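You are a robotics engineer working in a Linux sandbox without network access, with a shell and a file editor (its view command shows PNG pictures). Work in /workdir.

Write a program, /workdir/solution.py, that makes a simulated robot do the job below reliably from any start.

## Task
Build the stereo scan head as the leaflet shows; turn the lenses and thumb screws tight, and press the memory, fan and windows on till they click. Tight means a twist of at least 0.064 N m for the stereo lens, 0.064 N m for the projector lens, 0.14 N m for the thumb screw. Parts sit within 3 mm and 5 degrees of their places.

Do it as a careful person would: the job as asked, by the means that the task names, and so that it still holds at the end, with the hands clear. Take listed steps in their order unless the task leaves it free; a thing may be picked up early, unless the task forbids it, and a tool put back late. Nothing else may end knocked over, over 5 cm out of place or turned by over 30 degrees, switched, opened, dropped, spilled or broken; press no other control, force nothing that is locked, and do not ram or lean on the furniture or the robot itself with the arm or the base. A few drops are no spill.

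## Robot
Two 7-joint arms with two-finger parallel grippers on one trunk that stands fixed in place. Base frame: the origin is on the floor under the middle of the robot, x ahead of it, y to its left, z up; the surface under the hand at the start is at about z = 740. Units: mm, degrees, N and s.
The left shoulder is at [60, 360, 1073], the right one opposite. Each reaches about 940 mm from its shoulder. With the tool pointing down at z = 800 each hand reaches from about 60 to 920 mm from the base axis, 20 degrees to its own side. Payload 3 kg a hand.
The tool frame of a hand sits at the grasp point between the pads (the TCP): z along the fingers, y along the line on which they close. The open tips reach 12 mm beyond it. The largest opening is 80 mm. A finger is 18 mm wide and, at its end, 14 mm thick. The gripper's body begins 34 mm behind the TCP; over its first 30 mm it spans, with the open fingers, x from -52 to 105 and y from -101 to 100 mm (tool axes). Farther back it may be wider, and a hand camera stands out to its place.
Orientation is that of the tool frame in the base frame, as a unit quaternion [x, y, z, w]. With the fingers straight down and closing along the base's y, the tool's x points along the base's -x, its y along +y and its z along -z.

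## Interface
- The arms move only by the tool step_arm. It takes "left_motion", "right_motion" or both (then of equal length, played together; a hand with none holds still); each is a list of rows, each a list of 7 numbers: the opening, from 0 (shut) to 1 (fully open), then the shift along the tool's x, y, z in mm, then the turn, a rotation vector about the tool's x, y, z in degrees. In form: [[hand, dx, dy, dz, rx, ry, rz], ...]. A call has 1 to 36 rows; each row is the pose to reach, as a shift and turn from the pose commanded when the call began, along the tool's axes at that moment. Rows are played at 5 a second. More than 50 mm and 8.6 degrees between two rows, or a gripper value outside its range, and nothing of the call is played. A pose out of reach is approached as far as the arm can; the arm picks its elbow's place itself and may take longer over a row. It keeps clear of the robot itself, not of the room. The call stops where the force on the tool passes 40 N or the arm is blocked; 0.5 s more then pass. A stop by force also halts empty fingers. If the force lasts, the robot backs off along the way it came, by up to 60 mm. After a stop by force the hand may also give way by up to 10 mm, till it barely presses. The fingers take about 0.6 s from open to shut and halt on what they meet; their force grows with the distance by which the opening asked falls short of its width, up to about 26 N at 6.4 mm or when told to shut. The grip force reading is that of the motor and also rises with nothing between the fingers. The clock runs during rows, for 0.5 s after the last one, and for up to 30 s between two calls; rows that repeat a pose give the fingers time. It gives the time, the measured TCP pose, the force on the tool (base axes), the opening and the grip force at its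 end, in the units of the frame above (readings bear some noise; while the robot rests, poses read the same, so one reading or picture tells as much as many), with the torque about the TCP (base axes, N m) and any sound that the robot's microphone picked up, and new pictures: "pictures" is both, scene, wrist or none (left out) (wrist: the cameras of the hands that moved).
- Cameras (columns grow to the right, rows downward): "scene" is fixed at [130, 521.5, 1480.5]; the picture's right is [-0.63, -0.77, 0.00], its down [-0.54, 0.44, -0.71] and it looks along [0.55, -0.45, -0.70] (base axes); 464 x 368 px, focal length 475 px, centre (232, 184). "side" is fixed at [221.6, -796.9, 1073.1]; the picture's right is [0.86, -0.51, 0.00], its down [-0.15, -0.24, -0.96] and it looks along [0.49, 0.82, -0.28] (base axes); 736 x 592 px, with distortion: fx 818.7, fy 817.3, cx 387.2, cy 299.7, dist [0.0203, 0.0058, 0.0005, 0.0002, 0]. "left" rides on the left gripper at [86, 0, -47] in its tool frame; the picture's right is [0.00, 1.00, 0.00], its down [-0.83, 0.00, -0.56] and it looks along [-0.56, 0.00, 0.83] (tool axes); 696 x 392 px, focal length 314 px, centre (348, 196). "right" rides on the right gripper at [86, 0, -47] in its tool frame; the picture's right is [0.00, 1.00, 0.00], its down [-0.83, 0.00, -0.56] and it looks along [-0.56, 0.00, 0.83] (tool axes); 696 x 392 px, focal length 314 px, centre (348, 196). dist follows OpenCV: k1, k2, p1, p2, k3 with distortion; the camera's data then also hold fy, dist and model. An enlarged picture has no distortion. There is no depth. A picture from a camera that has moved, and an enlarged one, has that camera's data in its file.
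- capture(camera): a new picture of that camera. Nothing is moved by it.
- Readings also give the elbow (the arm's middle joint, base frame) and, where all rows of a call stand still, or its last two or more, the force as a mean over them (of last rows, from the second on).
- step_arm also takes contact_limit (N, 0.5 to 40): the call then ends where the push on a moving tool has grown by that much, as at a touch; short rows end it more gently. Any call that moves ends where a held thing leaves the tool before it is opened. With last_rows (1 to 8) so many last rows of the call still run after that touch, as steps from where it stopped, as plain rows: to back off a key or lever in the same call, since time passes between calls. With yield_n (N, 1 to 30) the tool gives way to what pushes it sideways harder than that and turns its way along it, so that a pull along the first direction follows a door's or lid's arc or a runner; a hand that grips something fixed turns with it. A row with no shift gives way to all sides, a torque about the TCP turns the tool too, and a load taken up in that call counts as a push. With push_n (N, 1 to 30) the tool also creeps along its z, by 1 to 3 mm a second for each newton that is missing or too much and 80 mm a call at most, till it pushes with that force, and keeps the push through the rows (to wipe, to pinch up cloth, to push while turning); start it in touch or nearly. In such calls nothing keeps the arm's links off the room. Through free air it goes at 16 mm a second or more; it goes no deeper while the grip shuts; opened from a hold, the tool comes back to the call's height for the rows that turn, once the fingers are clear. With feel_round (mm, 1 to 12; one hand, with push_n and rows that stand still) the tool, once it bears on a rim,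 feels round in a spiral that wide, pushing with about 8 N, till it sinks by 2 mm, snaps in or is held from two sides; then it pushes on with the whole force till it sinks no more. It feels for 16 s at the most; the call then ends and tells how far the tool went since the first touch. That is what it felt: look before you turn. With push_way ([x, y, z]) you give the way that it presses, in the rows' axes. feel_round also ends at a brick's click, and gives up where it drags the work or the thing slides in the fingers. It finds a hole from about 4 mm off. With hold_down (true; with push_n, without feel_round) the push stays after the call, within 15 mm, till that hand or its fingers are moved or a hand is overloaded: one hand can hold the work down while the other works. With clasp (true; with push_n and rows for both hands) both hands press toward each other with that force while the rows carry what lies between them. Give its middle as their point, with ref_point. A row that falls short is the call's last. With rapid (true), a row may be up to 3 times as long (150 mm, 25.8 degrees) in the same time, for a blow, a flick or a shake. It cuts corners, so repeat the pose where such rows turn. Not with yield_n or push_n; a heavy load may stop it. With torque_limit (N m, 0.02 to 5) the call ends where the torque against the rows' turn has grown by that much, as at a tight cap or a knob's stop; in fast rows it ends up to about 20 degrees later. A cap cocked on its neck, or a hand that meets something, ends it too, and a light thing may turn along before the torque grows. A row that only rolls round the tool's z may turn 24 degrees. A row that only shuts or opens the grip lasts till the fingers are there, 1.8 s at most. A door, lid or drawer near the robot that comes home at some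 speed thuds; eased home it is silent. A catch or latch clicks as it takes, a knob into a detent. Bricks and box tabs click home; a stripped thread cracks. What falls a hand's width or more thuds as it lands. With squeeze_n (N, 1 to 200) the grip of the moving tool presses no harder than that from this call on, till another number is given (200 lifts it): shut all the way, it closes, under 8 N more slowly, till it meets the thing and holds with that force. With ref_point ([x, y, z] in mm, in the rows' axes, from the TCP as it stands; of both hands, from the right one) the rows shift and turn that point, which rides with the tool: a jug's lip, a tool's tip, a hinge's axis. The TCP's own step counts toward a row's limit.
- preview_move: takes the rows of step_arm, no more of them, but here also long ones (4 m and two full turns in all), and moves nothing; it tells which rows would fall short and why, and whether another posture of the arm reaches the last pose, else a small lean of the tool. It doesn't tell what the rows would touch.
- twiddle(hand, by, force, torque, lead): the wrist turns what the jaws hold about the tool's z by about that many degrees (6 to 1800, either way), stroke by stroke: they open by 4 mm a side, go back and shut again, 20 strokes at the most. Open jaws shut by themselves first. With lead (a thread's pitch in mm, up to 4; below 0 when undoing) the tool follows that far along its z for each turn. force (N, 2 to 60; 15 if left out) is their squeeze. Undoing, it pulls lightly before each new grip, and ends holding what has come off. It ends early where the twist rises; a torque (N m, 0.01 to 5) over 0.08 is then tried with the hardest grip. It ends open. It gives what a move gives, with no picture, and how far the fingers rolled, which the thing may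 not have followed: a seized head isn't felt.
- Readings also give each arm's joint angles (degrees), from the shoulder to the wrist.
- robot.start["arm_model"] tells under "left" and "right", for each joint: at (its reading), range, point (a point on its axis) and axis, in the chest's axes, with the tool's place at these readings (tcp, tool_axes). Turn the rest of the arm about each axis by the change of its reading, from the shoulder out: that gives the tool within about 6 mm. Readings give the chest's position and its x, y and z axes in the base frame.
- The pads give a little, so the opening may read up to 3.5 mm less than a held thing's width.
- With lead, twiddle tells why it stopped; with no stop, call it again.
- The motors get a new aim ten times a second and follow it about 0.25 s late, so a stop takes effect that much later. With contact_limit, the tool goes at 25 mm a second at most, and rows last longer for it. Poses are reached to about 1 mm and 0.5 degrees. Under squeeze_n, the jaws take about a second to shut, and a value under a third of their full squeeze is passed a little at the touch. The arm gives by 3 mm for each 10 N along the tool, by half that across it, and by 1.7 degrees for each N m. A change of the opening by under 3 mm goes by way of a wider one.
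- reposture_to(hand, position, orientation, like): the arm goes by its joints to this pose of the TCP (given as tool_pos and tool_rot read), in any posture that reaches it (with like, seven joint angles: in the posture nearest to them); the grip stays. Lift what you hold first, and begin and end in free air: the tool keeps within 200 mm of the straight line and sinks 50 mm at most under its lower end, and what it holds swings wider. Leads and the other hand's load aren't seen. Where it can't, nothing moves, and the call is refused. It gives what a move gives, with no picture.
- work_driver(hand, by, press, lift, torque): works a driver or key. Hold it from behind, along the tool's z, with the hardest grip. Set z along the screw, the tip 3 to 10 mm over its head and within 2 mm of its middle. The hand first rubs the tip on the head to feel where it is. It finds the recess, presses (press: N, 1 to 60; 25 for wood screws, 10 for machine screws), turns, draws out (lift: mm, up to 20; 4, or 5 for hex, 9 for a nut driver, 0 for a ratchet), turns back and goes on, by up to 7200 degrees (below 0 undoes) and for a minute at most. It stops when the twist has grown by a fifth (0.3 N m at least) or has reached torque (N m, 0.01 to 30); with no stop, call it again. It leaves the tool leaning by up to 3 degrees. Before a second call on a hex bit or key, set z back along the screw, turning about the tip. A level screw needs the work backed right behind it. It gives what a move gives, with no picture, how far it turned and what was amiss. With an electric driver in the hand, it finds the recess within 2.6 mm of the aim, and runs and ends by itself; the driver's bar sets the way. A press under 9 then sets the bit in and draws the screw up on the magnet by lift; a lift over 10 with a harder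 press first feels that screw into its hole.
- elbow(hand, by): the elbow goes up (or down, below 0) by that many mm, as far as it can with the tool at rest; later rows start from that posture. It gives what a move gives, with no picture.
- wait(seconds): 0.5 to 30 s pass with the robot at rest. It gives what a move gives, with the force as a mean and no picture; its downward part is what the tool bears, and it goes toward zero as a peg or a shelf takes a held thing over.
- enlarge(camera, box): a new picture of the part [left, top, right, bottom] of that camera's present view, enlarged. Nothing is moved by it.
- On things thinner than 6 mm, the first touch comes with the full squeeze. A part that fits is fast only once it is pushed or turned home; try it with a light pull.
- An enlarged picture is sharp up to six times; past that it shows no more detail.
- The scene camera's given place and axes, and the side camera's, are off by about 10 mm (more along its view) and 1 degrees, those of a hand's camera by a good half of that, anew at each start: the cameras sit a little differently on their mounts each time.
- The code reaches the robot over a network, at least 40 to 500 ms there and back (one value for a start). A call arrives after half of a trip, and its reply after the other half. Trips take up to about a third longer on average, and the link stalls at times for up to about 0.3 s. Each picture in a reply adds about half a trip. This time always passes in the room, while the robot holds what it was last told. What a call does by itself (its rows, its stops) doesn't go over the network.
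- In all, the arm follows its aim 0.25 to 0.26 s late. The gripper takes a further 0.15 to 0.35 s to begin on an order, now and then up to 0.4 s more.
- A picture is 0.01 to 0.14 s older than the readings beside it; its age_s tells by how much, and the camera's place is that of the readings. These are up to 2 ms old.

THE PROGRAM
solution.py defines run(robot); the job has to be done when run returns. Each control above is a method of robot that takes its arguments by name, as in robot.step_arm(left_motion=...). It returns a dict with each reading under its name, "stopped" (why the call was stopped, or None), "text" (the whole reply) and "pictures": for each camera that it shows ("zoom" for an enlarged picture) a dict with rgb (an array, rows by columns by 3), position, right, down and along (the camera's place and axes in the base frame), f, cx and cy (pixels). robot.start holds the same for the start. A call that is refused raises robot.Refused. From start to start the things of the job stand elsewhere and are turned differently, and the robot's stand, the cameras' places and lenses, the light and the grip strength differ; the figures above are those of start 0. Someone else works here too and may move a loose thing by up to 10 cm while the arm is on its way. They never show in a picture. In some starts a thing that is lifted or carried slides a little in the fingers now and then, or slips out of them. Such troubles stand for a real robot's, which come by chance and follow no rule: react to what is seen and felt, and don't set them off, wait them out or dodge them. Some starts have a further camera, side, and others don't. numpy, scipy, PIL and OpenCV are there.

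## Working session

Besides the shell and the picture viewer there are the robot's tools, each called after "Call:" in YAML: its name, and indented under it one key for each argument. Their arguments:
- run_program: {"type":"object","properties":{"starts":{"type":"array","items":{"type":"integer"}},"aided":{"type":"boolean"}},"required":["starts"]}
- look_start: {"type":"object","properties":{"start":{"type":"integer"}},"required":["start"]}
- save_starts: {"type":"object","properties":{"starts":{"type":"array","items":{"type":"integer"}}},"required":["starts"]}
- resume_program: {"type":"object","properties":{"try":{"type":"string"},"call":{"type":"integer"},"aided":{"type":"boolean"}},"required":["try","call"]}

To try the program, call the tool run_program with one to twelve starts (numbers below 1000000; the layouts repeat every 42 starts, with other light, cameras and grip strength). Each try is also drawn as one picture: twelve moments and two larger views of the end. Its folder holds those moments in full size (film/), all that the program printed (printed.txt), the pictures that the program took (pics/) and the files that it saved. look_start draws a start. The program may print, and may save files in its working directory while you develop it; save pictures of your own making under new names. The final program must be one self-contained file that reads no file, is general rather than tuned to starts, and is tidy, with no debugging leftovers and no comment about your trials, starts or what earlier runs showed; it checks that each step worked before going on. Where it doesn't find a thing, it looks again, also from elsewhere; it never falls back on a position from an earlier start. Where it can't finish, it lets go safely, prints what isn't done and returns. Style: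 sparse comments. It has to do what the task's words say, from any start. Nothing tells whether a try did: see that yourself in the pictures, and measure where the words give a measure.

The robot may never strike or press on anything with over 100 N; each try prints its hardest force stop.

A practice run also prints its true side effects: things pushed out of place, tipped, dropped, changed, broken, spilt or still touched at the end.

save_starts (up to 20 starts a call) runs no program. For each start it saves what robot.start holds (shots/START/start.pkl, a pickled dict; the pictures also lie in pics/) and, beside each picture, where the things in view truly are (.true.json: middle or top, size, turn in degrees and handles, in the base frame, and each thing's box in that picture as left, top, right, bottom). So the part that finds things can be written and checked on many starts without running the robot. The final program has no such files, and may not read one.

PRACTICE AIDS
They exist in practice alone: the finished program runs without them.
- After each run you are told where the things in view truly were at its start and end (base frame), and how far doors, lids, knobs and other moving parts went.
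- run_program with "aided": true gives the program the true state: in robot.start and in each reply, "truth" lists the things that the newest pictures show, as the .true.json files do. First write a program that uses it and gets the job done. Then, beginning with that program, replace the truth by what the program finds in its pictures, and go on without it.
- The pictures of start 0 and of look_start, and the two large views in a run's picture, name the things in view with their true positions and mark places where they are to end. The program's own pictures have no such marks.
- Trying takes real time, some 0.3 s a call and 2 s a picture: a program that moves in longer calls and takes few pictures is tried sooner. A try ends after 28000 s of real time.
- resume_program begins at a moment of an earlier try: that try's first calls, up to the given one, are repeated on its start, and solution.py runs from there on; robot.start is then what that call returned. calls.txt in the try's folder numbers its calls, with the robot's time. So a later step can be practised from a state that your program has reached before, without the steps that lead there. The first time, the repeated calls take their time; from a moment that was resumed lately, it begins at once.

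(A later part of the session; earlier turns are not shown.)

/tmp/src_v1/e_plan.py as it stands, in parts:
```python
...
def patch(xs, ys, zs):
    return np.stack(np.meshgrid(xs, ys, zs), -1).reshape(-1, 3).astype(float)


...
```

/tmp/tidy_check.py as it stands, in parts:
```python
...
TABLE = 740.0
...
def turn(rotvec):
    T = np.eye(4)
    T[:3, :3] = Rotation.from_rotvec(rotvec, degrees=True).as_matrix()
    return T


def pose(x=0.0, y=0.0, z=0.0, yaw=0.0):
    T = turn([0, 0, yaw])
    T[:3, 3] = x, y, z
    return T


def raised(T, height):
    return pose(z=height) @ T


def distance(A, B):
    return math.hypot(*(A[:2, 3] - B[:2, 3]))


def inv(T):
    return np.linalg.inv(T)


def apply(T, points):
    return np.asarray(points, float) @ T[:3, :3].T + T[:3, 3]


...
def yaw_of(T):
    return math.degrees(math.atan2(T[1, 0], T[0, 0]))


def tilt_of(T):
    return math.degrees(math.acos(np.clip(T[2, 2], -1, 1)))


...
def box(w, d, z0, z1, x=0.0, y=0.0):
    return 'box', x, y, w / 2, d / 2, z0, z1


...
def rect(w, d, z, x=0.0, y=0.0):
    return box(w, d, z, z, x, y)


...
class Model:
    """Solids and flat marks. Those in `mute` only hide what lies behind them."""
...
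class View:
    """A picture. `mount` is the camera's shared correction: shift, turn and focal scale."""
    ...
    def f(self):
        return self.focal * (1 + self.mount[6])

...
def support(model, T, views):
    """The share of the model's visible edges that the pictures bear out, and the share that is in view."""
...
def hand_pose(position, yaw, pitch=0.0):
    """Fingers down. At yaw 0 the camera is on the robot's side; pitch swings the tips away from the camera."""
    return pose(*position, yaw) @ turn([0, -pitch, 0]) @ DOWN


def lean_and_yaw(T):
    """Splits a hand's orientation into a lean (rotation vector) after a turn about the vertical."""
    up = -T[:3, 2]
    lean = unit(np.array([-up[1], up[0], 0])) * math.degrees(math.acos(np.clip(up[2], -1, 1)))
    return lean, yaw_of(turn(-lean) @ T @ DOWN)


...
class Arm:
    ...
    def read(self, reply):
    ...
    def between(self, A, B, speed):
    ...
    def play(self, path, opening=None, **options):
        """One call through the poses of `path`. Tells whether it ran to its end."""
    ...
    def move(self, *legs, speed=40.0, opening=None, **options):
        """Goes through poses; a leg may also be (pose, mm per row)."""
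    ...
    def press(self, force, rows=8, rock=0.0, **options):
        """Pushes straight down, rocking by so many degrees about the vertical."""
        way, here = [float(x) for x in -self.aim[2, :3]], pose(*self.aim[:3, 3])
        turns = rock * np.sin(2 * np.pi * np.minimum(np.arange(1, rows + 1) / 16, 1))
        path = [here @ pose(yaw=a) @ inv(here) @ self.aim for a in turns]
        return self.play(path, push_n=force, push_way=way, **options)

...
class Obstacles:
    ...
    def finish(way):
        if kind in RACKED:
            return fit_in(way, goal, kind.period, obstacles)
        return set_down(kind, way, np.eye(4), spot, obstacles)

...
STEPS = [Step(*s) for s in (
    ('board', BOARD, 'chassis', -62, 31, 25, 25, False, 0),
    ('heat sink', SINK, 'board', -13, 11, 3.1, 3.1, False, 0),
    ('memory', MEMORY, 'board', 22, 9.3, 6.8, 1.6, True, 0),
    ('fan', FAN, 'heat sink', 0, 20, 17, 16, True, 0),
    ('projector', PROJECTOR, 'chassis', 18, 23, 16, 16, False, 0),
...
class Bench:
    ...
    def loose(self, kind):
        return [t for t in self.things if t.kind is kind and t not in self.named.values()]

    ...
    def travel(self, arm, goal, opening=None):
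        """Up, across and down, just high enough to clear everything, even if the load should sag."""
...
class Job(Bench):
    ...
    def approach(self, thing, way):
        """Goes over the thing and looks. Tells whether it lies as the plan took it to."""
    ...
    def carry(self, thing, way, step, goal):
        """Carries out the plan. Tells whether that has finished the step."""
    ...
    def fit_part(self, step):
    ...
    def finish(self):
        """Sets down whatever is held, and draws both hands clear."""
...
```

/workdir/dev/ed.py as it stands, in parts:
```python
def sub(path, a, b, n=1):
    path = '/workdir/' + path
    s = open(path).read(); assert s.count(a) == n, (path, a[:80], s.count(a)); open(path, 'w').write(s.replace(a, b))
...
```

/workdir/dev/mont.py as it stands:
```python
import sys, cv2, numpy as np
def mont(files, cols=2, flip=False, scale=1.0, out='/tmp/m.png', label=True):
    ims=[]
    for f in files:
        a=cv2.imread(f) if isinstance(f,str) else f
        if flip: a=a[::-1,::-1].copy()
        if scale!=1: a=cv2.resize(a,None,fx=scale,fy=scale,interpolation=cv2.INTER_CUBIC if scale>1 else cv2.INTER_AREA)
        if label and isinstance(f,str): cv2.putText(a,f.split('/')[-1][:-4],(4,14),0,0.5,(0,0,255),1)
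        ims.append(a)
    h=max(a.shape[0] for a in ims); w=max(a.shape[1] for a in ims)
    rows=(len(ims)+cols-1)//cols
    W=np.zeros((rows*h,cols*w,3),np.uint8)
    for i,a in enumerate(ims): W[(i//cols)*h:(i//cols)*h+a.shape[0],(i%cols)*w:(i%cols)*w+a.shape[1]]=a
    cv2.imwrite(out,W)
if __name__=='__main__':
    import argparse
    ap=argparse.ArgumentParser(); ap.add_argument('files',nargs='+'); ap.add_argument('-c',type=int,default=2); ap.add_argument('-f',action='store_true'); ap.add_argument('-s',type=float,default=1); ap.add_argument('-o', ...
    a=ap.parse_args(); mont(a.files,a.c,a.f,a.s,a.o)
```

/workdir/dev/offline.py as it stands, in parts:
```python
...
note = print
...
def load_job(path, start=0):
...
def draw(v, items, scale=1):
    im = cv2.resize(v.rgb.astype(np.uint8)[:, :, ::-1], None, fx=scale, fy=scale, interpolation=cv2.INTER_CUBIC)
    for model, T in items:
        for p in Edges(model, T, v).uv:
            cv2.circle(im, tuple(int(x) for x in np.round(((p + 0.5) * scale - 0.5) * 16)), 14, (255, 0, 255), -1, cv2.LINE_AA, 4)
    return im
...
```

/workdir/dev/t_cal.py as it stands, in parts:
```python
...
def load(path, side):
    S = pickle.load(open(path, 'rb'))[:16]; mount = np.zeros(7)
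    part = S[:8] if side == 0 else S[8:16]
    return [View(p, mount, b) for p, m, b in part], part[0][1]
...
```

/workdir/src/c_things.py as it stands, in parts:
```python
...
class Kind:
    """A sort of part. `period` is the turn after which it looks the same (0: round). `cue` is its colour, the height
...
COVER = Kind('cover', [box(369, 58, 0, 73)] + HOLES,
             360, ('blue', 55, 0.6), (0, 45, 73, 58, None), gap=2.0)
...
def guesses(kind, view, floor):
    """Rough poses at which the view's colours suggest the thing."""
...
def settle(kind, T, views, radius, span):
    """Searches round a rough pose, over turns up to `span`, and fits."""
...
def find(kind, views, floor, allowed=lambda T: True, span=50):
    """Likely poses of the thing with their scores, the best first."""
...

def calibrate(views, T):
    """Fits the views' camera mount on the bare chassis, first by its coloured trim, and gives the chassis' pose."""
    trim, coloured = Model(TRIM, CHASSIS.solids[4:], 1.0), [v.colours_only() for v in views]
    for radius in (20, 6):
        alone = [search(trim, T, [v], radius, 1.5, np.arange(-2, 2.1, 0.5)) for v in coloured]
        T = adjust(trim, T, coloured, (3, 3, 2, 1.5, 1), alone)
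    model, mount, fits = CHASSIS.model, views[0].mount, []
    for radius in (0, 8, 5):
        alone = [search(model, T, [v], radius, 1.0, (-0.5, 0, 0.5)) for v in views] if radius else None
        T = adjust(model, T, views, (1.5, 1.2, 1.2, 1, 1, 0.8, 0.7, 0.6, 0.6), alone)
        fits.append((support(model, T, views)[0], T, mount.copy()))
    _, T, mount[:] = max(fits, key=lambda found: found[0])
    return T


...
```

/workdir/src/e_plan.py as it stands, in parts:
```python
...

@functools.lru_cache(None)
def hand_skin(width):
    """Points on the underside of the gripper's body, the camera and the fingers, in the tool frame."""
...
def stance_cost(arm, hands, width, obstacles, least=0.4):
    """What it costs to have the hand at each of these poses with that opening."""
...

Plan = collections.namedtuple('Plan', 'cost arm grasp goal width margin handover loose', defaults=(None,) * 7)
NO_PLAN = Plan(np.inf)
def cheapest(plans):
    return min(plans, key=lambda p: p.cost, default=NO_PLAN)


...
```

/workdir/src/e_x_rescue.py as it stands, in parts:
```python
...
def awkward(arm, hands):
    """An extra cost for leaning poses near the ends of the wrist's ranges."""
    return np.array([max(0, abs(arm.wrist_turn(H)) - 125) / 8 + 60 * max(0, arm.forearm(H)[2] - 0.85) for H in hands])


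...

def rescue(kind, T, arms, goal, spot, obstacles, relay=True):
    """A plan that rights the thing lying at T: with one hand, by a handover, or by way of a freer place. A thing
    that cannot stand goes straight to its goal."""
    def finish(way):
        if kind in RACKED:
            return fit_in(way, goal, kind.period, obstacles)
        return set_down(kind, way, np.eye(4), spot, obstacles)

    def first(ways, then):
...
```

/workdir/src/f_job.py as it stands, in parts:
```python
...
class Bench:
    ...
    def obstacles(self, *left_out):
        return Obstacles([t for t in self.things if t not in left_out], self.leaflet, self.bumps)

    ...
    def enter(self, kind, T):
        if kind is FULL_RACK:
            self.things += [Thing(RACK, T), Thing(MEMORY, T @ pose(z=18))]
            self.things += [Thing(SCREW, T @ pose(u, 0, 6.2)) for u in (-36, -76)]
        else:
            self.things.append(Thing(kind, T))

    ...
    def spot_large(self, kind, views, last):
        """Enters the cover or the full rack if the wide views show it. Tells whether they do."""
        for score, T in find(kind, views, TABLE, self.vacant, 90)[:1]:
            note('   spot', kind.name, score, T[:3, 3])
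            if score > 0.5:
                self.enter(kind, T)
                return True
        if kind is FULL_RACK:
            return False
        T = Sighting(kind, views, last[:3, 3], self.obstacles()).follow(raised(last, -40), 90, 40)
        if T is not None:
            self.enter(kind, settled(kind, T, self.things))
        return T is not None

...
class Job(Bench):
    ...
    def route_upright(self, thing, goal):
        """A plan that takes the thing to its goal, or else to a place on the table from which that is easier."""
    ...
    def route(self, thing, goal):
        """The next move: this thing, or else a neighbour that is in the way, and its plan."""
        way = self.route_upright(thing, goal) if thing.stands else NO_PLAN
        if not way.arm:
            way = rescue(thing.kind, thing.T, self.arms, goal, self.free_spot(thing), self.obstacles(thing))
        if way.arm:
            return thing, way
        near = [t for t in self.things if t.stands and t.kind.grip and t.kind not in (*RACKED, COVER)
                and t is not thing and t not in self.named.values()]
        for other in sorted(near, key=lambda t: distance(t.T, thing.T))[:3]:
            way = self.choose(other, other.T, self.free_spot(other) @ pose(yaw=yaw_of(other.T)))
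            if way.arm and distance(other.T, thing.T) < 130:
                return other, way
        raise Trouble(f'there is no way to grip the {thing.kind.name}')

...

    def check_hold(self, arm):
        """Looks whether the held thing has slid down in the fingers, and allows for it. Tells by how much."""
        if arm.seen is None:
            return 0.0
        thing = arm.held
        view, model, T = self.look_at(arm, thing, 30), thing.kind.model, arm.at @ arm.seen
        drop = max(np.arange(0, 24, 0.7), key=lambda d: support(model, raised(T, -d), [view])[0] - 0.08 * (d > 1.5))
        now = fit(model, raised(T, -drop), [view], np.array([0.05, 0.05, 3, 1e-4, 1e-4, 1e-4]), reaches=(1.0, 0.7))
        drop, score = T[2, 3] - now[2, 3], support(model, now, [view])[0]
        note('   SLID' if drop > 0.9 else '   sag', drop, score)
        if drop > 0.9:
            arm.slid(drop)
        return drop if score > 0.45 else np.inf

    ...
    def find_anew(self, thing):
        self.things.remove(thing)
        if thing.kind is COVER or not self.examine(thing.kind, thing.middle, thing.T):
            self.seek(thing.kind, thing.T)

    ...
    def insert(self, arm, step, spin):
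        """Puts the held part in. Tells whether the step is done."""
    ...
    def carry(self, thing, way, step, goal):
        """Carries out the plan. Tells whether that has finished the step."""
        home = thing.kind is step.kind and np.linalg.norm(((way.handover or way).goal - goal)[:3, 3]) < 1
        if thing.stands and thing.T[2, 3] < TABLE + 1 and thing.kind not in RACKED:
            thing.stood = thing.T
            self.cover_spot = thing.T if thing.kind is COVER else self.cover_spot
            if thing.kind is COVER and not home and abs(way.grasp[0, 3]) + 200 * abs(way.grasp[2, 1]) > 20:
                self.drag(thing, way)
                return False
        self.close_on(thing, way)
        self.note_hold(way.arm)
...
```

```bash
cd /workdir && cat src/c_x_fallen.py
```

```text
# ---------------------------------------------------------------- finding a thing however it lies

def spread(low, high, gap):
    n = max(1, round((high - low) / gap))
    return low + (np.arange(n) + 0.5) * (high - low) / n


def surface(solids, gap):
    """Evenly spread points on the solids' outside, and their normals."""
    points, normals = [], []
    for s in solids:
        _, x, y, a, b, z0, z1 = s
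        for z, up in ((z0, -1), (z1, 1)):
            face = patch(spread(x - a, x + a, gap), spread(y - b, y + b, gap), [z])
            points.append(face[signed_distance([s], face) < 0.01])
            normals.append(np.tile([0, 0, up], (len(points[-1]), 1)))
        for p, way in (part for z in spread(z0, z1, gap) for part in outline(s, z, gap)):
            points.append(p)
            normals.append(np.cross(way, [0, 0, 1]))
    points, normals = np.concatenate(points), np.concatenate(normals)
    outside = signed_distance(solids, points + 0.3 * normals) >= 0
    return points[outside], normals[outside]


class Likeness:
    """A part as seen from any side: its edges, with further `marks`, and its colours. Later coats hide earlier ones."""

    def __init__(self, kind, marks, *coats):
        self.model = Model(dict.fromkeys(kind.model.shapes + kind.solids + marks), gap=kind.model.gap)
        self.solids = kind.solids
        self.colours = list(dict.fromkeys(c[0] for c in coats if c[0]))
        points, normals = surface(kind.solids, (kind.radius + kind.height / 2) / 16)
        colour = np.zeros(len(points), int)
        for name, shape in coats[1:]:
            colour[signed_distance([shape], points) < 0.05] = self.colours.index(name) if name else -1
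        keep = np.random.default_rng(0).permutation(np.flatnonzero(colour >= 0))
        self.points, self.normals, self.colour = points[keep], normals[keep], colour[keep]
        self.main = self.colours[0].split()[0]
        self.middle = points[colour == 0].mean(0) if kind in (BOARD, TEXTURE) else points.mean(0)

    def agreement(self, T, views, shifts=np.zeros((1, 3)), count=2000, bonus=0.0):
        """For each of the shifts, the share of the surface in view that has its colour, with a bonus for its area."""
        good, seen = np.zeros(len(shifts)), 1e-6
        for view in views:
            eye = apply(inv(T), view.camera[:3, 3])
            facing = (unit(eye - self.points) * self.normals).sum(1)
            front = np.flatnonzero(facing > 0.15)
            pick = front[:count]
            points, outside = apply(T, self.points[pick]), self.points[pick] + 0.3 * self.normals[pick]
            free = view.shows(points) & unhidden(outside, eye, [(np.eye(4), self.solids)])
            uv, weight = view.project(points + shifts[:, None]), facing[pick] * free * max(1, len(front) / count)
            for i in set(self.colour[pick]):
                these = self.colour[pick] == i
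                good += sample(colour_map(view, self.colours[i]), uv[:, these]) @ weight[these]
            seen += weight.sum()
        return good / seen + bonus * np.log(good / len(self.points) + 0.02)

    def score(self, T, views):
        return (support(self.model, T, views)[0] + 2 * self.agreement(T, views)[0]) / 3


CHIPS = [box(3.1, 9.6, 10, 20.5, 0, y) for y in (-7, 7)]
CONTACTS = box(3.1, 29, 1, 5)
LIKENESS = {kind: Likeness(kind, *rest) for kind, *rest in (
    (BOARD, [], ['green'], ('grey', box(33.6, 33.6, 2, 11, -13)), (None, rect(30, 30, 11, -13)),
     ('grey', box(8.1, 37.1, 2, 9.3, 22))),
    (SINK, [], ['orange smooth'], ('ribbed', box(27, 28, 5, 20))),
    (FAN, [], ['black'], (None, rod(15, 0, 12)), ('black', ring(5, 0)), ('pale', ring(4.6, 12))),
    (MEMORY, CHIPS + [CONTACTS], ['blue'], ('black', CHIPS[0]), ('black', CHIPS[1]), ('yellow', CONTACTS)),
    (SCREW, [], ['grey'], ('ribbed', rod(10.6, 15.5, 24)), ('ribbed', rod(2, 0, 12))),
    (PROJECTOR, [], ['yellow'], ('grey', rod(11, 24.5, 30)), (None, ring(8, 30))),
    (CAMERA, [], ['red'], ('grey', rod(15, 26.6, 31.8)), (None, ring(12.9, 31.8))),
    (SLIDE, [], ['purple'], ('grey', ring(5.5, 14.8))),
    (LENS, [], ['black'], ('pale', rod(12.5, 0, 3.4)), ('black', ring(10, 0))),
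    (BEAM_LENS, [ring(11, 0), ring(15.5, 16.8)], ['grey'], ('ribbed', rod(15.5, 0.5, 16.8)),
     ('grey smooth', rod(15.5, 17, 33.5))),
    (CARTRIDGE, [], ['orange']),
    (COVER, [], ['blue']),
    (TEXTURE, [], ['green'], ('black', rod(7, 40.5, 57))),
    *((kind, [ring(kind.model.shapes[1][3] - 1, 0)], [colour], (None, rod(kind.model.shapes[1][3], 0, 13)))
      for kind, colour in ((RED, 'red'), (GREEN, 'green'), (WHITE, 'grey'))))}


def steepness(view, blur=0.0):
    tone = cv2.GaussianBlur(view.tone, (0, 0), blur) if blur else view.tone
    return np.sqrt(sum(np.square(d).sum(-1) for d in np.gradient(tone, axis=(0, 1))))


def colour_map(view, words):
    """How well each pixel suits the colour and finish, from 0 to 1."""
    if (words,) not in view.masks:
        hue, saturation, value = view.hsv
        vivid = np.clip((saturation - 0.22) / 0.16, 0, 1) * (value > 0.15)
        light = np.clip((value - 0.45) / 0.25, 0, 1)
        steep = cv2.GaussianBlur(steepness(view, 0.6), (0, 0), 3)
        ribbed = steep ** 2 / (steep ** 2 + 9 * np.percentile(steep, 30) ** 2)
        maps = {name: vivid * ((hue - low) % 360 < high - low) for name, (low, high) in HUES.items()}
        maps['green'] = np.clip((saturation - 0.1) / 0.1, 0, 1) * (value > 0.25) * (np.abs(hue - 130) < 35)
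        maps.update(grey=1 - vivid, pale=(1 - vivid) * light, black=(1 - vivid) * (1 - light),
                    ribbed=ribbed, smooth=1 - ribbed)
        view.masks[words,] = np.float32(np.mean([maps[w] for w in words.split()], axis=0))
    return view.masks[words,]


RIMS = {'rod': np.array([(math.cos(t), math.sin(t)) for t in np.arange(12) * math.pi / 6]),
        'box': np.array([(1, 1), (1, -1), (-1, 1), (-1, -1)])}


def shadow(view, things, grow):
    """The pixels that the things cover."""
    mask = np.zeros(view.size[::-1], np.uint8)
    for thing in things:
        for kind, x, y, a, b, z0, z1 in thing.kind.solids:
            rim = RIMS[kind] * [a + grow, b + grow] + [x, y]
            points = apply(thing.T, [(*p, z) for p in rim for z in (z0, z1 + grow)])
            if (apply(inv(view.camera), points)[:, 2] > 10).all():
                cv2.fillConvexPoly(mask, cv2.convexHull(np.round(view.project(points)).astype(np.int32)), 1)
    return mask


def outlines(view, things):
    """The pixels on and beside the things' edges."""
    mask = np.zeros(view.size[::-1], np.uint8)
    for edges in (Edges(t.kind.model, t.T, view) for t in things):
        for (u, v), scale in zip(edges.uv, edges.scale):
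            cv2.circle(mask, (round(u), round(v)), round(2.5 * scale), 1, -1)
    return mask


ALIKE = {'red': 'red orange', 'orange': 'red orange yellow', 'yellow': 'orange yellow'}


def strangeness(kind, view, things, leaflet):
    """How much each pixel looks like the thing and not like those that are known."""
    colour = LIKENESS[kind].main
    covers, chassis, racks = ([t for t in things if t.kind is large] for large in (COVER, CHASSIS, RACK))
    parts = [t for t in things if t not in covers + chassis + racks]
    spots = view.on_plane(np.stack(np.meshgrid(*map(np.arange, view.size)), -1), TABLE)
    across, _, ahead = np.moveaxis(apply(inv(leaflet), spots), -1, 0)
    on_table = (spots[..., 0] > 466) & (spots[..., 0] < 1100) & ((ahead > 8) | (np.abs(across) > 240))
    if kind is MEMORY:
        blue = colour_map(view, 'blue') * (1 - shadow(view, covers, 2))
        known = shadow(view, parts + chassis, 0)
        return np.maximum(blue, 2 * colour_map(view, 'yellow')) * (1 - 0.5 * known) * on_table
    if colour == 'black':
        return colour_map(view, colour) * (1 - shadow(view, parts + covers, 2)) * on_table
    if colour != 'grey':
        alike = [t for t in parts + covers if LIKENESS[t.kind].main in ALIKE.get(colour, colour)]
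        return colour_map(view, colour) * (1 - shadow(view, alike, 2)) * (0.5 + 0.5 * on_table)
    steep = steepness(view)
    edges = np.uint8(steep > 3 + 3 * np.median(steep)) * (1 - outlines(view, racks))
    edges = cv2.morphologyEx(edges, cv2.MORPH_CLOSE, disc(9)) * colour_map(view, 'grey') * on_table
    edges *= (1 - 0.6 * shadow(view, parts + covers + chassis, 4)) * (1 - shadow(view, parts + covers, 2))
    high = [t for t in parts if t.middle[2] > TABLE + 80]
    on_blue = shadow(view, covers, -2) > shadow(view, high, 2)
    return np.where(on_blue, colour_map(view, 'pale'), edges)


def places(kind, views, things, leaflet, near, radius, step):
    """Scores and points, the best first, at which several views show something like the thing."""
    axis = np.arange(-radius, radius + 1, step)
    size = np.sort(np.ptp(kind.skin, axis=0)) / 2
    points = patch(near[0] + axis, near[1] + axis, TABLE + np.arange(2, 110, step))
    points = points[(points[:, 0] > 455) & (np.abs(points[:, 2] - near[2]) <= radius)]
    room = Obstacles(things).clearance(points[:, None])
    points = points[(room > size[0] - step - 3) & (room < size[2] + step)]
    total, count = np.zeros(len(points)), np.zeros(len(points))
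    for v in views:
        blur = 0.6 * min(size[2], 22) * v.f / np.linalg.norm(v.camera[:3, 3] - near)
        blurred = cv2.GaussianBlur(np.float32(strangeness(kind, v, things, leaflet)), (0, 0), blur)
        seen = v.shows(points)
        total, count = total + seen * np.sqrt(np.minimum(sample(blurred, v.project(points)), 1)), count + seen
    scores, found = (total / (count + 0.5)) ** 2 / (1 + (np.linalg.norm((points - near)[:, :2], axis=1) / 250) ** 2), []
    while len(found) < 4 and scores.max(initial=0) > 0.04:
        found.append((scores.max(), points[scores.argmax()]))
        scores[np.linalg.norm(points - found[-1][1], axis=1) < min(2 * size[2] + 8, 60)] = 0
    return found


def attitudes(kind, step):
    """Orientations, some `step` degrees apart, that differ in looks."""
    period = 0 if kind.round else kind.period
    for tilt in np.linspace(0, 180, 2 * round(90 / step) + 1):
        for yaw in np.linspace(0, 360, max(1, round(360 / step * math.sin(math.radians(tilt)))), endpoint=False):
            for spin in np.linspace(0, period, max(1, round(period / step)), endpoint=False):
                yield pose(yaw=yaw) @ turn([tilt, 0, 0]) @ pose(yaw=spin)


def unrolled(T, view, radius, heights):
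    """The side of a round thing as a flat picture, and how squarely each of its pixels is seen."""
    angle, z = np.meshgrid(np.radians(np.arange(0, 360, 2)), heights)
    normals = np.stack([np.cos(angle), np.sin(angle), 0 * z], -1)
    points = apply(T, radius * normals + z[..., None] * [0, 0, 1])
    facing = (unit(view.camera[:3, 3] - points) * (normals @ T[:3, :3].T)).sum(-1)
    return sample(view.rgb[..., 0], view.project(points)), np.maximum(facing - 0.25, 0) * view.shows(points)


def lettering(T, views):
    """How well the word on the cartridge reads in this pose."""
    ink, seen = 0, 0.1
    for red, weight in (unrolled(T, v, CARTRIDGE.radius, np.arange(22, 7.9, -0.25)) for v in views):
        ink, seen = ink + weight * np.clip(0.9 - red / (np.median(red, axis=0) + 1), 0, 1), seen + weight
    word = cv2.putText(np.zeros((49, 90), np.uint8), 'DRY', (22, 28), cv2.FONT_HERSHEY_SIMPLEX, 0.72, 1, 2)
    return cv2.matchTemplate(*(np.float32(np.tile(a, 2)) for a in (ink / seen, word)), cv2.TM_CCORR).max()


def knurling(T, views):
    """How ribbed the lower half of the projector lens is in this pose."""
    ribs = [0.0]
    for red, weight in (unrolled(T, v, BEAM_LENS.radius, np.arange(3, 14, 0.5)) for v in views):
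        band = np.log(red + 8).mean(0)
        ribs += list(np.abs(2 * band - np.roll(band, 2) - np.roll(band, -2))[weight.min(0) > 0.15])
    return np.median(ribs)


def right_way_up(kind, T, views):
    """The pose, turned over if the marks on the thing's side say so."""
    marks = {CARTRIDGE: lettering, BEAM_LENS: knurling}.get(kind)
    return max(T, T @ pose(z=kind.height) @ turn([180, 0, 0]), key=lambda A: marks(A, views)) if marks else T


def best_of(scored, count):
    return [M for _, M in sorted(scored, key=lambda s: -s[0])[:count]]


class Sighting:
    """Weighs poses of a thing near `point` against a few views. Poses named M are those of its middle."""

    def __init__(self, kind, views, point, obstacles):
        self.kind, self.look, self.point, self.obstacles = kind, LIKENESS[kind], point, obstacles
        self.foot = pose(*-self.look.middle)
        ball = point + patch(*[np.linspace(-1, 1, 7) * (kind.radius + 5)] * 2, np.linspace(-4, kind.radius, 4))
        self.views = [copy.copy(v) for v in views]
        for v in self.views:
            v.blockers = [(T, [s]) for T, solids in v.blockers for s in solids
                          if unhidden(ball, v.camera[:3, 3], [(T, [s])]).mean() < 0.97]

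    def sunk(self, T, shifts):
        """A penalty for lying in the table, or with more than a shaft in another thing."""
        skin = self.kind.skin[::3]
        points, body = apply(T, skin) + shifts[:, None], signed_distance(self.kind.solids[:1], skin) < 0.1
        depth = np.maximum(TABLE - 2 - points[..., 2].min(1), -8 - self.obstacles.clearance(points[:, body]))
        return np.clip(0.04 * depth, 0, 0.2)

    def rough(self, M, step, n, edges=True):
        T, shifts = M @ self.foot, patch(*[step * np.arange(-n, n + 1)] * 3)
        scores = self.look.agreement(T, self.views, shifts, 60, 0.2)
        if edges:
            scores += contrast(self.look.model, T, self.views, shifts, step, 50) - self.sunk(T, shifts)
        return scores.max(), pose(*shifts[scores.argmax()]) @ M

    def exact(self, T):
        free = np.array([5, 5, 5, 0.2, 0.2, 1e-4 if self.kind.round else 0.2])
        T = fit(self.look.model, T, self.views, free, T @ pose(z=self.kind.height / 2))
        shown = sum(len(Edges(self.look.model, T, v).uv) for v in self.views)
        return self.look.score(T, self.views) + 0.1 * math.log(shown + 1) - self.sunk(T, np.zeros((1, 3)))[0], T

    def turns(self, angle):
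        angles = [-angle, 0, angle]
        return [turn(r) for r in patch(angles, angles, [0] if self.kind.round else angles)]

    def sure(self, T):
        """The pose, if the views bear it out."""
        (edges, shown), colours = support(self.look.model, T, self.views), self.look.agreement(T, self.views)[0]
        note('   sighting', self.kind.name, edges, colours, T[:3, 3], tilt_of(T), shown)
        edges -= self.sunk(T, np.zeros((1, 3)))[0] * (self.kind is not COVER)
        return T if edges > 0.5 and colours > 0.6 and edges + colours > 1.3 and edges * shown > 0.27 else None

    def around(self, T, reach, swing):
        """The likeliest poses up to `reach` mm and `swing` degrees from T."""
        found = [T @ inv(self.foot)]
        while reach > 2:
            found = best_of((self.rough(M @ R, reach / 3, 3) for M in found for R in self.turns(swing / 1.5)), 4)
            reach, swing = reach / 2, swing / 2
        return [T] + [M @ self.foot for M in found]

    def follow(self, T, reach, swing):
        return self.sure(best_of(map(self.exact, self.around(T, reach, swing)), 1)[0])

    def recognise(self, guess):
        """The thing's pose, whether it lies near the guess or any other way."""
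        kind, foot, rough = self.kind, self.foot, self.rough
        found = [pose(*self.point) @ R for R in attitudes(kind, 15 if kind.round else 22.5)]
        if kind.round:
            found += best_of((rough(pose(*self.point) @ R, 5, 5) for R in attitudes(kind, 30)), 12)
        for step in () if kind.round else (kind.radius / 3, kind.radius / 7):
            found = best_of((rough(M, step, 2, False) for M in found), max(200, len(found) // 3))
        found = best_of((rough(M, 3, 3 if kind.round else 2) for M in found[:300]), 40 if kind.round else 10)
        found = [best_of((rough(M @ R, 1.5, 1) for R in self.turns(6)), 1)[0] for M in found]
        found = best_of((self.exact(M @ foot) for M in found), 2)
        faces = [0, 0, 0], [180, 0, 0], [90, 0, 0], [-90, 0, 0], [0, 90, 0], [0, -90, 0]
        twins = [turn(r) @ pose(yaw=yaw) for yaw in range(0, kind.period, 90) for r in faces]
        twins, half = [turn(faces[1])] if kind.round else twins, pose(z=kind.height / 2)
        turned = best_of((rough(T @ half @ R @ inv(foot @ half), 1.5, 3) for T in found for R in twins), 6)
        found += [M @ foot for M in turned] + self.around(guess, 8, 12)
        T = best_of(map(self.exact, found), 1)[0]
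        return self.sure(right_way_up(kind, T, self.views))
```

```bash
cd /workdir; wc -l /tmp/cal_all.txt; sort -k6,6n /tmp/cal_all.txt | head -6; awk '{for(i=1;i<=NF;i++) if($i=="dold" && $(i+1)>0.5) print}' /tmp/cal_all.txt; cat > /tmp/c2.py <<'EOF'
exec(open('/workdir/dev/offline.py').read())
TOPPLED = Kind('cover', [box(369, 73, 0, 58)], 180, ('blue', 45, 0.6), gap=2.0)
name, V, point, T = pickle.load(open('/workdir/runs/045_start121/s456.pkl', 'rb'))
views = [View(*v) for v in V]
found = [settle(TOPPLED, T, views, 20, 3) for v in views for T in guesses(COVER, v, TABLE)]
for T, s in found: print(T[:2,3], yaw_of(T), s)
T = max(found, key=lambda f: f[1])[0]
M = Model(COVER.model.shapes + [rect(364, 53, 0)], gap=2.0)
for k in (1, -1):
    A = T @ pose(0, -36.5 * k, 29) @ turn([-90 * k, 0, 0])
    print(k, support(COVER.model, A, views), support(M, A, views))
cv2.imwrite('/tmp/m.png', np.vstack([np.hstack([draw(v, []), draw(v, [(TOPPLED.model, T)])]) for v in views]))
EOF
python3 /tmp/c2.py
```

```text
38 /tmp/cal_all.txt
036_start54 0 found 0.50 sup 0.54 min 0.49 T [673.72 -13.62] -76.09 mount [-4.2  -2.4  -0.68] [-0.23 -0.18 -0.29] 0.002 dold 0.09 4s
031_start47 1 found 0.48 sup 0.56 min 0.50 T [693.96  -2.35] -81.78 mount [ 3.93 -0.21 -6.2 ] [-0.16 -0.09 -0.09] 0.003 dold 0.03 4s
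037_start20 1 found 0.37 sup 0.56 min 0.53 T [685.66 -10.76] -91.64 mount [-2.24 -3.54 17.49] [-0.12 -0.26 -0.13] 0.001 dold 0.00 3s
036_start55 0 found 0.45 sup 0.57 min 0.50 T [659.65  18.72] -90.81 mount [ 0.93 -8.82  4.45] [-0.38  0.35  0.04] -0.004 dold 0.00 4s
031_start46 1 found 0.50 sup 0.58 min 0.53 T [649.04  15.98] -89.29 mount [-0.97 -3.21  2.54] [-0.28 -0.3  -0.1 ] -0.007 dold 0.00 3s
031_start51 1 found 0.52 sup 0.58 min 0.55 T [701.65  18.47] -86.17 mount [3.02 2.54 4.41] [ 0.4  -0.02  0.31] 0.001 dold 0.00 3s
031_start46 0 found 0.61 sup 0.68 min 0.58 T [649.4   16.02] -89.47 mount [1.68 2.87 2.32] [0.24 0.52 0.53] -0.007 dold 0.55 4s
031_start48 0 found 0.48 sup 0.66 min 0.57 T [661.26  -6.38] -92.06 mount [-0.99  1.45 -9.34] [-0.22 -0.16  0.01] 0.000 dold 0.67 3s
036_start57 0 found 0.61 sup 0.69 min 0.57 T [707.27 -11.7 ] -86.48 mount [ 0.65 -3.84  4.04] [-0.12 -0.08 -0.44] 0.003 dold 2.77 4s
[853.02 -14.92] -83.98405092614094 0.32277857846508506
[859.69 -71.84] -83.98175729835978 0.5830046769549834
[859.3  -71.91] -84.20677198572272 0.5877172540666631
[859.31 -70.9 ] -83.88966273812932 0.5716012629186799
[859.79 -71.8 ] -83.88879301373056 0.5806287914601095
[859.79 -71.79] -83.86996947357106 0.5778792890654985
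1 (np.float64(0.5877172601494177), 0.9135618479880775) (np.float64(0.6087934049408971), 0.9331306990881459)
-1 (np.float64(0.38422180422852414), 0.944603629417383) (np.float64(0.38422180422852414), 0.944603629417383)
```

View /tmp/m.png

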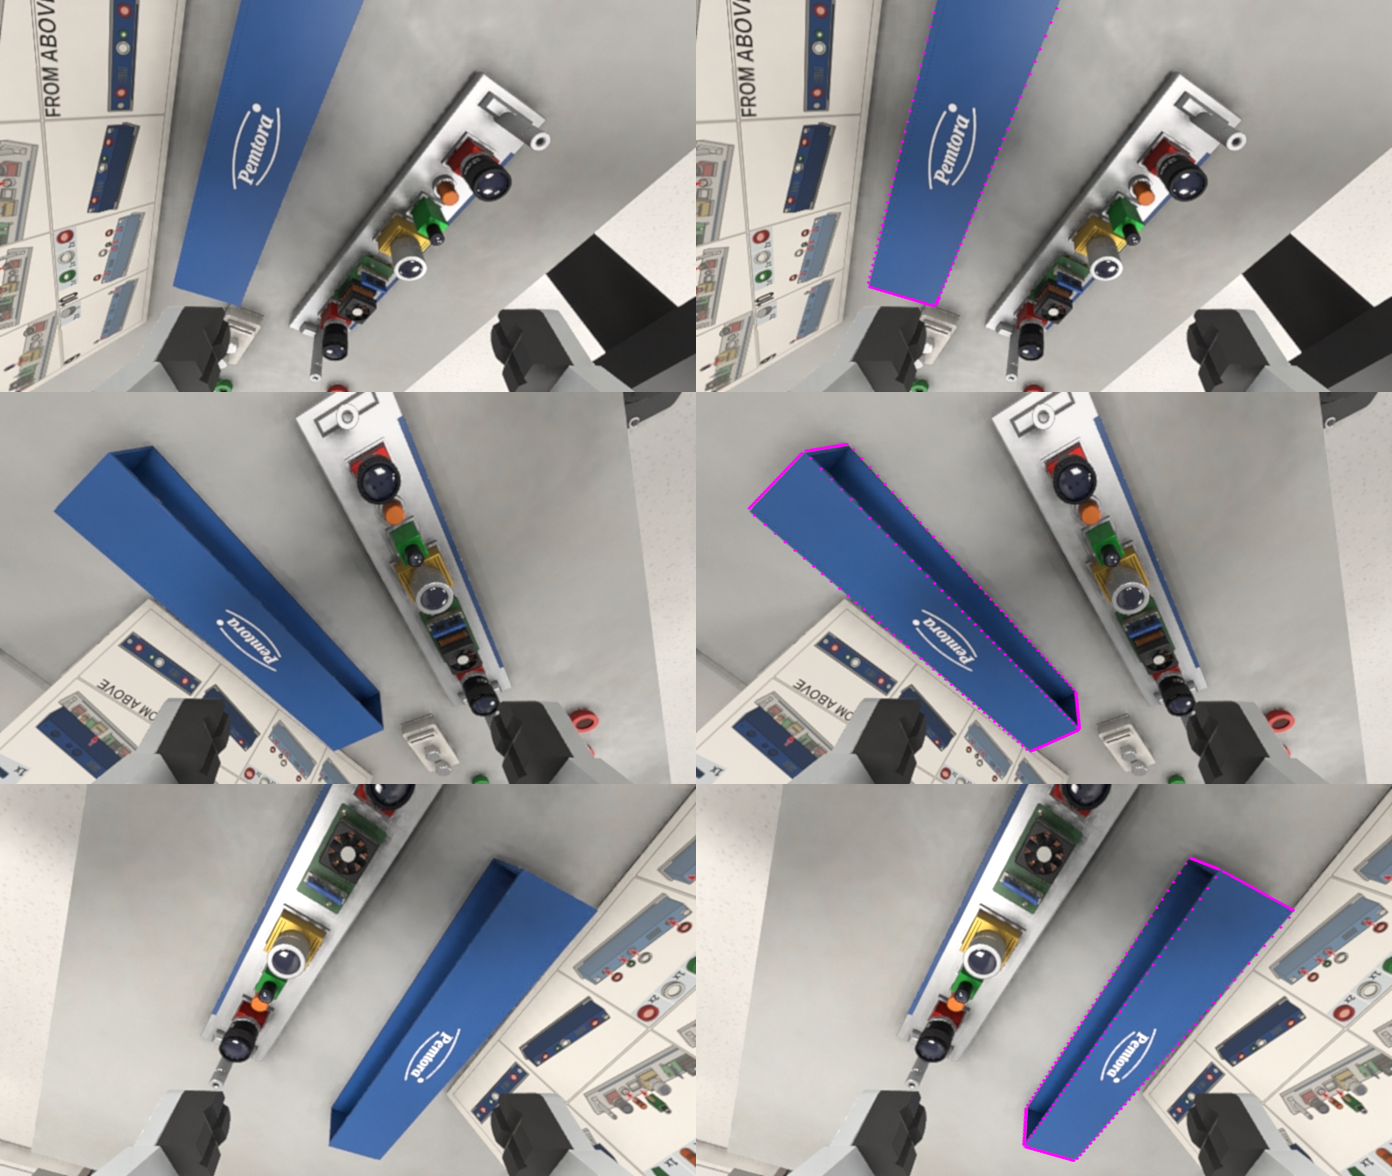

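```bash
cd /workdir && cp -r src old/src_v14 && python3 - <<'EOF'
import sys; sys.path.insert(0,'dev')
from ed import sub, cut
sub('src/c_things.py', '''def calibrate(views, T):''', '''def find_toppled_cover(views):
    sides = [pose(0, -36.5 * k, 29) @ turn([-90 * k, 0, 0]) for k in (1, -1)]
    return [settle(COVER, T @ S, views, 20, 3)[::-1] for v in views for T in guesses(COVER, v, TABLE) for S in sides]


def calibrate(views, T):''')
sub('src/f_job.py', '''        for score, T in find(kind, views, TABLE, self.vacant, 90)[:1]:
            note('   spot', kind.name, score, T[:3, 3])
            if score > 0.5:
                self.enter(kind, T)
                return True
''', '''        found = find(kind, views, TABLE, self.vacant, 90) + (find_toppled_cover(views) if kind is COVER else [])
        score, T = max(found, key=lambda f: f[0], default=(0, last))
        note('   spot', kind.name, score, T[:3, 3], tilt_of(T))
        if score > 0.5:
            self.enter(kind, T)
            return True
''')
sub('src/e_x_rescue.py', '''def rescue(kind, T, arms''', '''def tipping(T, angle):
    """The cover that lies on its side at T, rolled up over its lower rim by the angle."""
    up = np.sign(T[2, 1])
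    return T @ pose(y=-29 * up) @ turn([-up * angle, 0, 0]) @ pose(y=29 * up)


def plan_tipping(arm, T, obstacles):
    """Shut fingers that press near the upper rim of the toppled cover and roll it back onto its foot."""
    best, up = NO_PLAN, np.sign(T[2, 1])
    for u, lean, yaw in patch(range(-90, 91, 30), range(20, 51, 5), (0, 180)):
        R = pose(yaw=yaw_of(T)) @ turn([-up * lean, 0, 0]) @ hand_pose((0, 0, 0), yaw + 90)
        inward, arc = np.sign(R[:3, 0] @ T[:3, 2]), []
        for angle in TIPPING:
            edge = 9 if angle > lean else -9
            touch = apply(tipping(T, angle), [u, 29 * up, 15 + edge])
            arc.append(pose(*touch) @ R @ pose(-edge * inward, 0, -12))
        cost = (stance_cost(arm, arc, 0, obstacles, 3) + awkward(arm, arc)).max() + abs(u) / 60 + abs(lean - 35) / 10
        best = cheapest([best, Plan(cost, arm, inv(T) @ arc[0], tipping(T, 90), 0, 0, arc=arc)])
    return best


def rescue(kind, T, arms''')
sub('src/e_x_rescue.py', '''@functools.lru_cache(None)
def fine_surface''', '''TIPPING = range(0, 71, 10)


@functools.lru_cache(None)
def fine_surface''')
sub('src/e_plan.py', "handover loose', defaults=(None,) * 7)", "handover loose arc', defaults=(None,) * 8)")
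sub('src/f_job.py', '''        way = self.route_upright(thing, goal) if thing.stands else NO_PLAN
''', '''        way = self.route_upright(thing, goal) if thing.stands else NO_PLAN
        if thing.kind is COVER and tilt_of(thing.T) > 80:
            way = cheapest(plan_tipping(arm, thing.T, self.obstacles(thing)) for arm in self.arms)
''')
sub('src/f_job.py', '''    def check_hold(self, arm):''', '''    def tip_up(self, cover, way):
        arm = way.arm
        arm.move((raised(way.arc[0], 20), 10), (raised(way.arc[0], 2), 5), contact_limit=5)
        arm.press(12, 6)
        for angle, A, B in zip(TIPPING, way.arc, way.arc[1:]):
            slant = math.radians(max(0, angle - 20))
            toward = (math.sin(slant) * cover.T[:3, 2] - [0, 0, math.cos(slant)]) @ arm.aim[:3, :3]
            path = arm.between(arm.aim, B @ inv(A) @ arm.aim, 2)
            if not arm.play(path, push_n=max(2, 13 - angle / 5), push_way=toward.tolist()):
                break
            note('   tipped', angle, (arm.at - B)[:3, 3])
        arm.move((pose(*-12 * cover.T[:2, 2], 25) @ arm.aim, 4), (pose(*-25 * cover.T[:2, 2], 70) @ arm.aim, 10))
        cover.T = way.goal
        self.find_anew(cover)

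    def check_hold(self, arm):''')
sub('src/f_job.py', '''        home = thing.kind is step.kind and''', '''        if way.arc:
            self.tip_up(thing, way)
            return False
        home = thing.kind is step.kind and''')
EOF
cat > /tmp/c3.py <<'EOF'
exec(open('/workdir/dev/offline.py').read())
import time
job = load_job('runs/045_start121/ck_450.pkl')
for f in ('s456', 's462', 's468', 's488'):
    name, V, point, T = pickle.load(open('/workdir/runs/045_start121/%s.pkl' % f, 'rb'))
    views = [View(*v) for v in V]; t0 = time.time()
    if job.spot_large(COVER, views, job.lost[1]):
        cover = job.things[-1]
        t, w = job.route(cover, job.named['chassis'].T @ pose(0, 0, 16))
        print(w.arm.side, w.cost, w.grasp[:3,3], lean_and_yaw(w.arc[0]), [H[:3,3].round() for H in w.arc], w.goal[:3,3], tilt_of(w.goal), time.time() - t0)
        job.things.pop()
EOF
python3 /tmp/c3.py; cat dev/e_lane.py | head -40; cat dev/build.py
```

```text
   spot cover 0.590723136052132 [823.21 -75.68 769.  ] 90.00000086640337
right 2.3768038065480184 [  0.   -43.35  10.35] (array([  2.09, -19.89,   0.  ]), -174.01465256659048) [array([834., -75., 812.]), array([823., -76., 813.]), array([813., -77., 811.]), array([803., -78., 810.]), array([792., -79., 808.]), array([782., -80., 804.]), array([773., -81., 798.]), array([765., -82., 791.])] [794.37 -78.7  740.  ] 8.537736462515945e-06 4.823695182800293
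   spot cover 0.7351428126248729 [822.26 -74.93 769.  ] 90.00000095187936
right 2.384632511622281 [ -0.   -43.35  10.35] (array([  2.06, -19.89,   0.  ]), -174.08123070980577) [array([833., -74., 812.]), array([822., -75., 813.]), array([812., -76., 811.]), array([802., -77., 810.]), array([791., -78., 808.]), array([781., -79., 804.]), array([772., -80., 798.]), array([764., -81., 791.])] [793.42 -77.92 740.  ] 1.0173887179578492e-05 4.304484844207764
   spot cover 0.2562947035911935 [808.58 -76.33 769.  ] 89.99999964126678
   sighting cover 0.37694883759164105 0.8384455897385681 [853.45 -70.99 739.48] 0.559880713098795 0.3948756593820648
   spot cover 0.7216302572271185 [822.84 -74.98 769.  ] 89.99999870993166
right 2.38314676309413 [ -0.   -43.35  10.35] (array([  1.94, -19.91,   0.  ]), -174.43982833491734) [array([833., -74., 812.]), array([823., -75., 813.]), array([813., -76., 811.]), array([802., -77., 810.]), array([792., -78., 808.]), array([781., -79., 804.]), array([772., -80., 798.]), array([764., -81., 791.])] [793.97 -77.79 740.  ] 7.194024615706825e-06 5.912214994430542
def experiment(job):
    start = SPY._r.start
    rng = np.random.default_rng(int(abs(start['left_wrist_force'][0]) * 1000) + int(start['left_tool_pos'][0]))
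    pending = []
    def sight(arm, step, spin):
        if pending:
            t = pending.pop()
            thing, base = arm.held, job.named[step.base]
            hover = raised(base.T @ pose(step.u, 0, 0, spin), step.entry + 35) @ inv(arm.hold)
            legs = []
            arm.move = lambda *l, **k: legs.extend([x[0] if isinstance(x, tuple) else x for x in l]) or True
            job.travel(arm, hover); del arm.move
            path = [T for A, B in zip([arm.aim] + legs, legs) if not np.allclose(A, B) for T in arm.between(A, B, 22)]
            n = max(1, int(t * len(path)))
            arm.move(*path[:n], speed=23)
            arm.held = None
            arm.play(path[n:n + 4] + [path[n:n + 4][-1]] * 2 if t and path[n:] else [arm.aim] * 3, arm.width + 12)
            note('DROP', t, thing.kind.name, thing.middle, tilt_of(thing.T))
            raise Lost('dropped on purpose')
        return Job.sight(job, arm, step, spin)
    job.sight = sight
    def tighten(thing, step, goal):
        note('UNTIGHTENED', thing.T[:3, 3] - goal[:3, 3]); return True
    job.tighten = tighten
    windows = [s.name for s in STEPS[16:]]; unlucky = rng.choice(windows)
    for name, drops in [('cover', []), ('left screw', [rng.choice([0, 0, rng.uniform(0.1, 1)])]), ('right screw', [rng.uniform(0.2, 1)])] + [(w, [rng.uniform(0.3, 1)] * int(w == unlucky)) for w in windows]:
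        step, = [s for s in STEPS if s.name == name]
        pending[:] = drops
        try:
            job.fit_part(step); save(job, step.name)
        except Trouble as e:
            note('TROUBLE', traceback.format_exc()); print('failed', name, e); job.finish()
    job.finish()
STATIONS = STATIONS[:1]
import glob, sys, base64, zlib
src = ''.join(open(f).read() for f in sorted(glob.glob('/workdir/src/*.py')))
state, last, extras = None, 99, []
for a in sys.argv[1:]:
    if a.endswith('.pkl'): state = base64.b64encode(zlib.compress(open(a, 'rb').read())).decode()
    elif a == 'seek': pass
    elif a.isdigit(): last = int(a)
    else: extras.append(a)
if extras: src += '\nSTATE = %r\nLAST = %d\nSEEK = %r\n' % (state, last, 'seek' in sys.argv)
for extra in extras:
    src += '\n\n' + open(extra).read()
open('/workdir/solution.py', 'w').write(src.rstrip() + '\n')
compile(src, 's', 'exec')
```

```bash
cd /workdir && cat > dev/e_topple.py <<'EOF'
def experiment(job):
    step, = [s for s in STEPS if s.name == 'cover']
    goal = job.named['chassis'].T @ pose(0, 0, 16)
    for _ in range(5):
        cover, = job.loose(COVER)
        t, way = job.route(cover, goal)
        if not job.approach(cover, way): continue
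        if distance(way.goal, goal) < 1: break
        job.carry(cover, way, step, goal)
    arm = way.arm
    R = pose(yaw=yaw_of(cover.T)) @ turn([20, 0, 0]) @ hand_pose((0, 0, 0), 270)
    def at(a):
        p = apply(cover.T @ pose(y=29) @ turn([-a, 0, 0]), [0, -8, 73])
        return pose(*p) @ R @ pose(9 * np.sign(R[0, 0]), 0, -12)
    job.travel(arm, raised(at(0), 20), 0)
    arm.move((raised(at(0), 2), 5), contact_limit=5); arm.press(10, 6)
    for a, n in ((0, 10), (10, 7), (20, 4), (30, 2)):
        toward = np.array([-math.sin(math.radians(a)), 0, -math.cos(math.radians(a))]) @ arm.aim[:3, :3]
        arm.play(arm.between(arm.aim, at(a + 10) @ inv(at(a)) @ arm.aim, 2), push_n=n, push_way=toward.tolist())
        note('   toppling', a, (arm.at - at(a + 10))[:3, 3])
    arm.move((pose(-10, 0, 60) @ arm.aim, 10))
    job.find_anew(cover)
    cover, = job.loose(COVER); print('tilt', round(tilt_of(cover.T)))
    job.fit_part(step); job.finish(); print('done')
STATIONS = STATIONS[[5]]
EOF
python3 dev/build.py dev/x_run.py dev/e_topple.py
```

```text
(no output)
```

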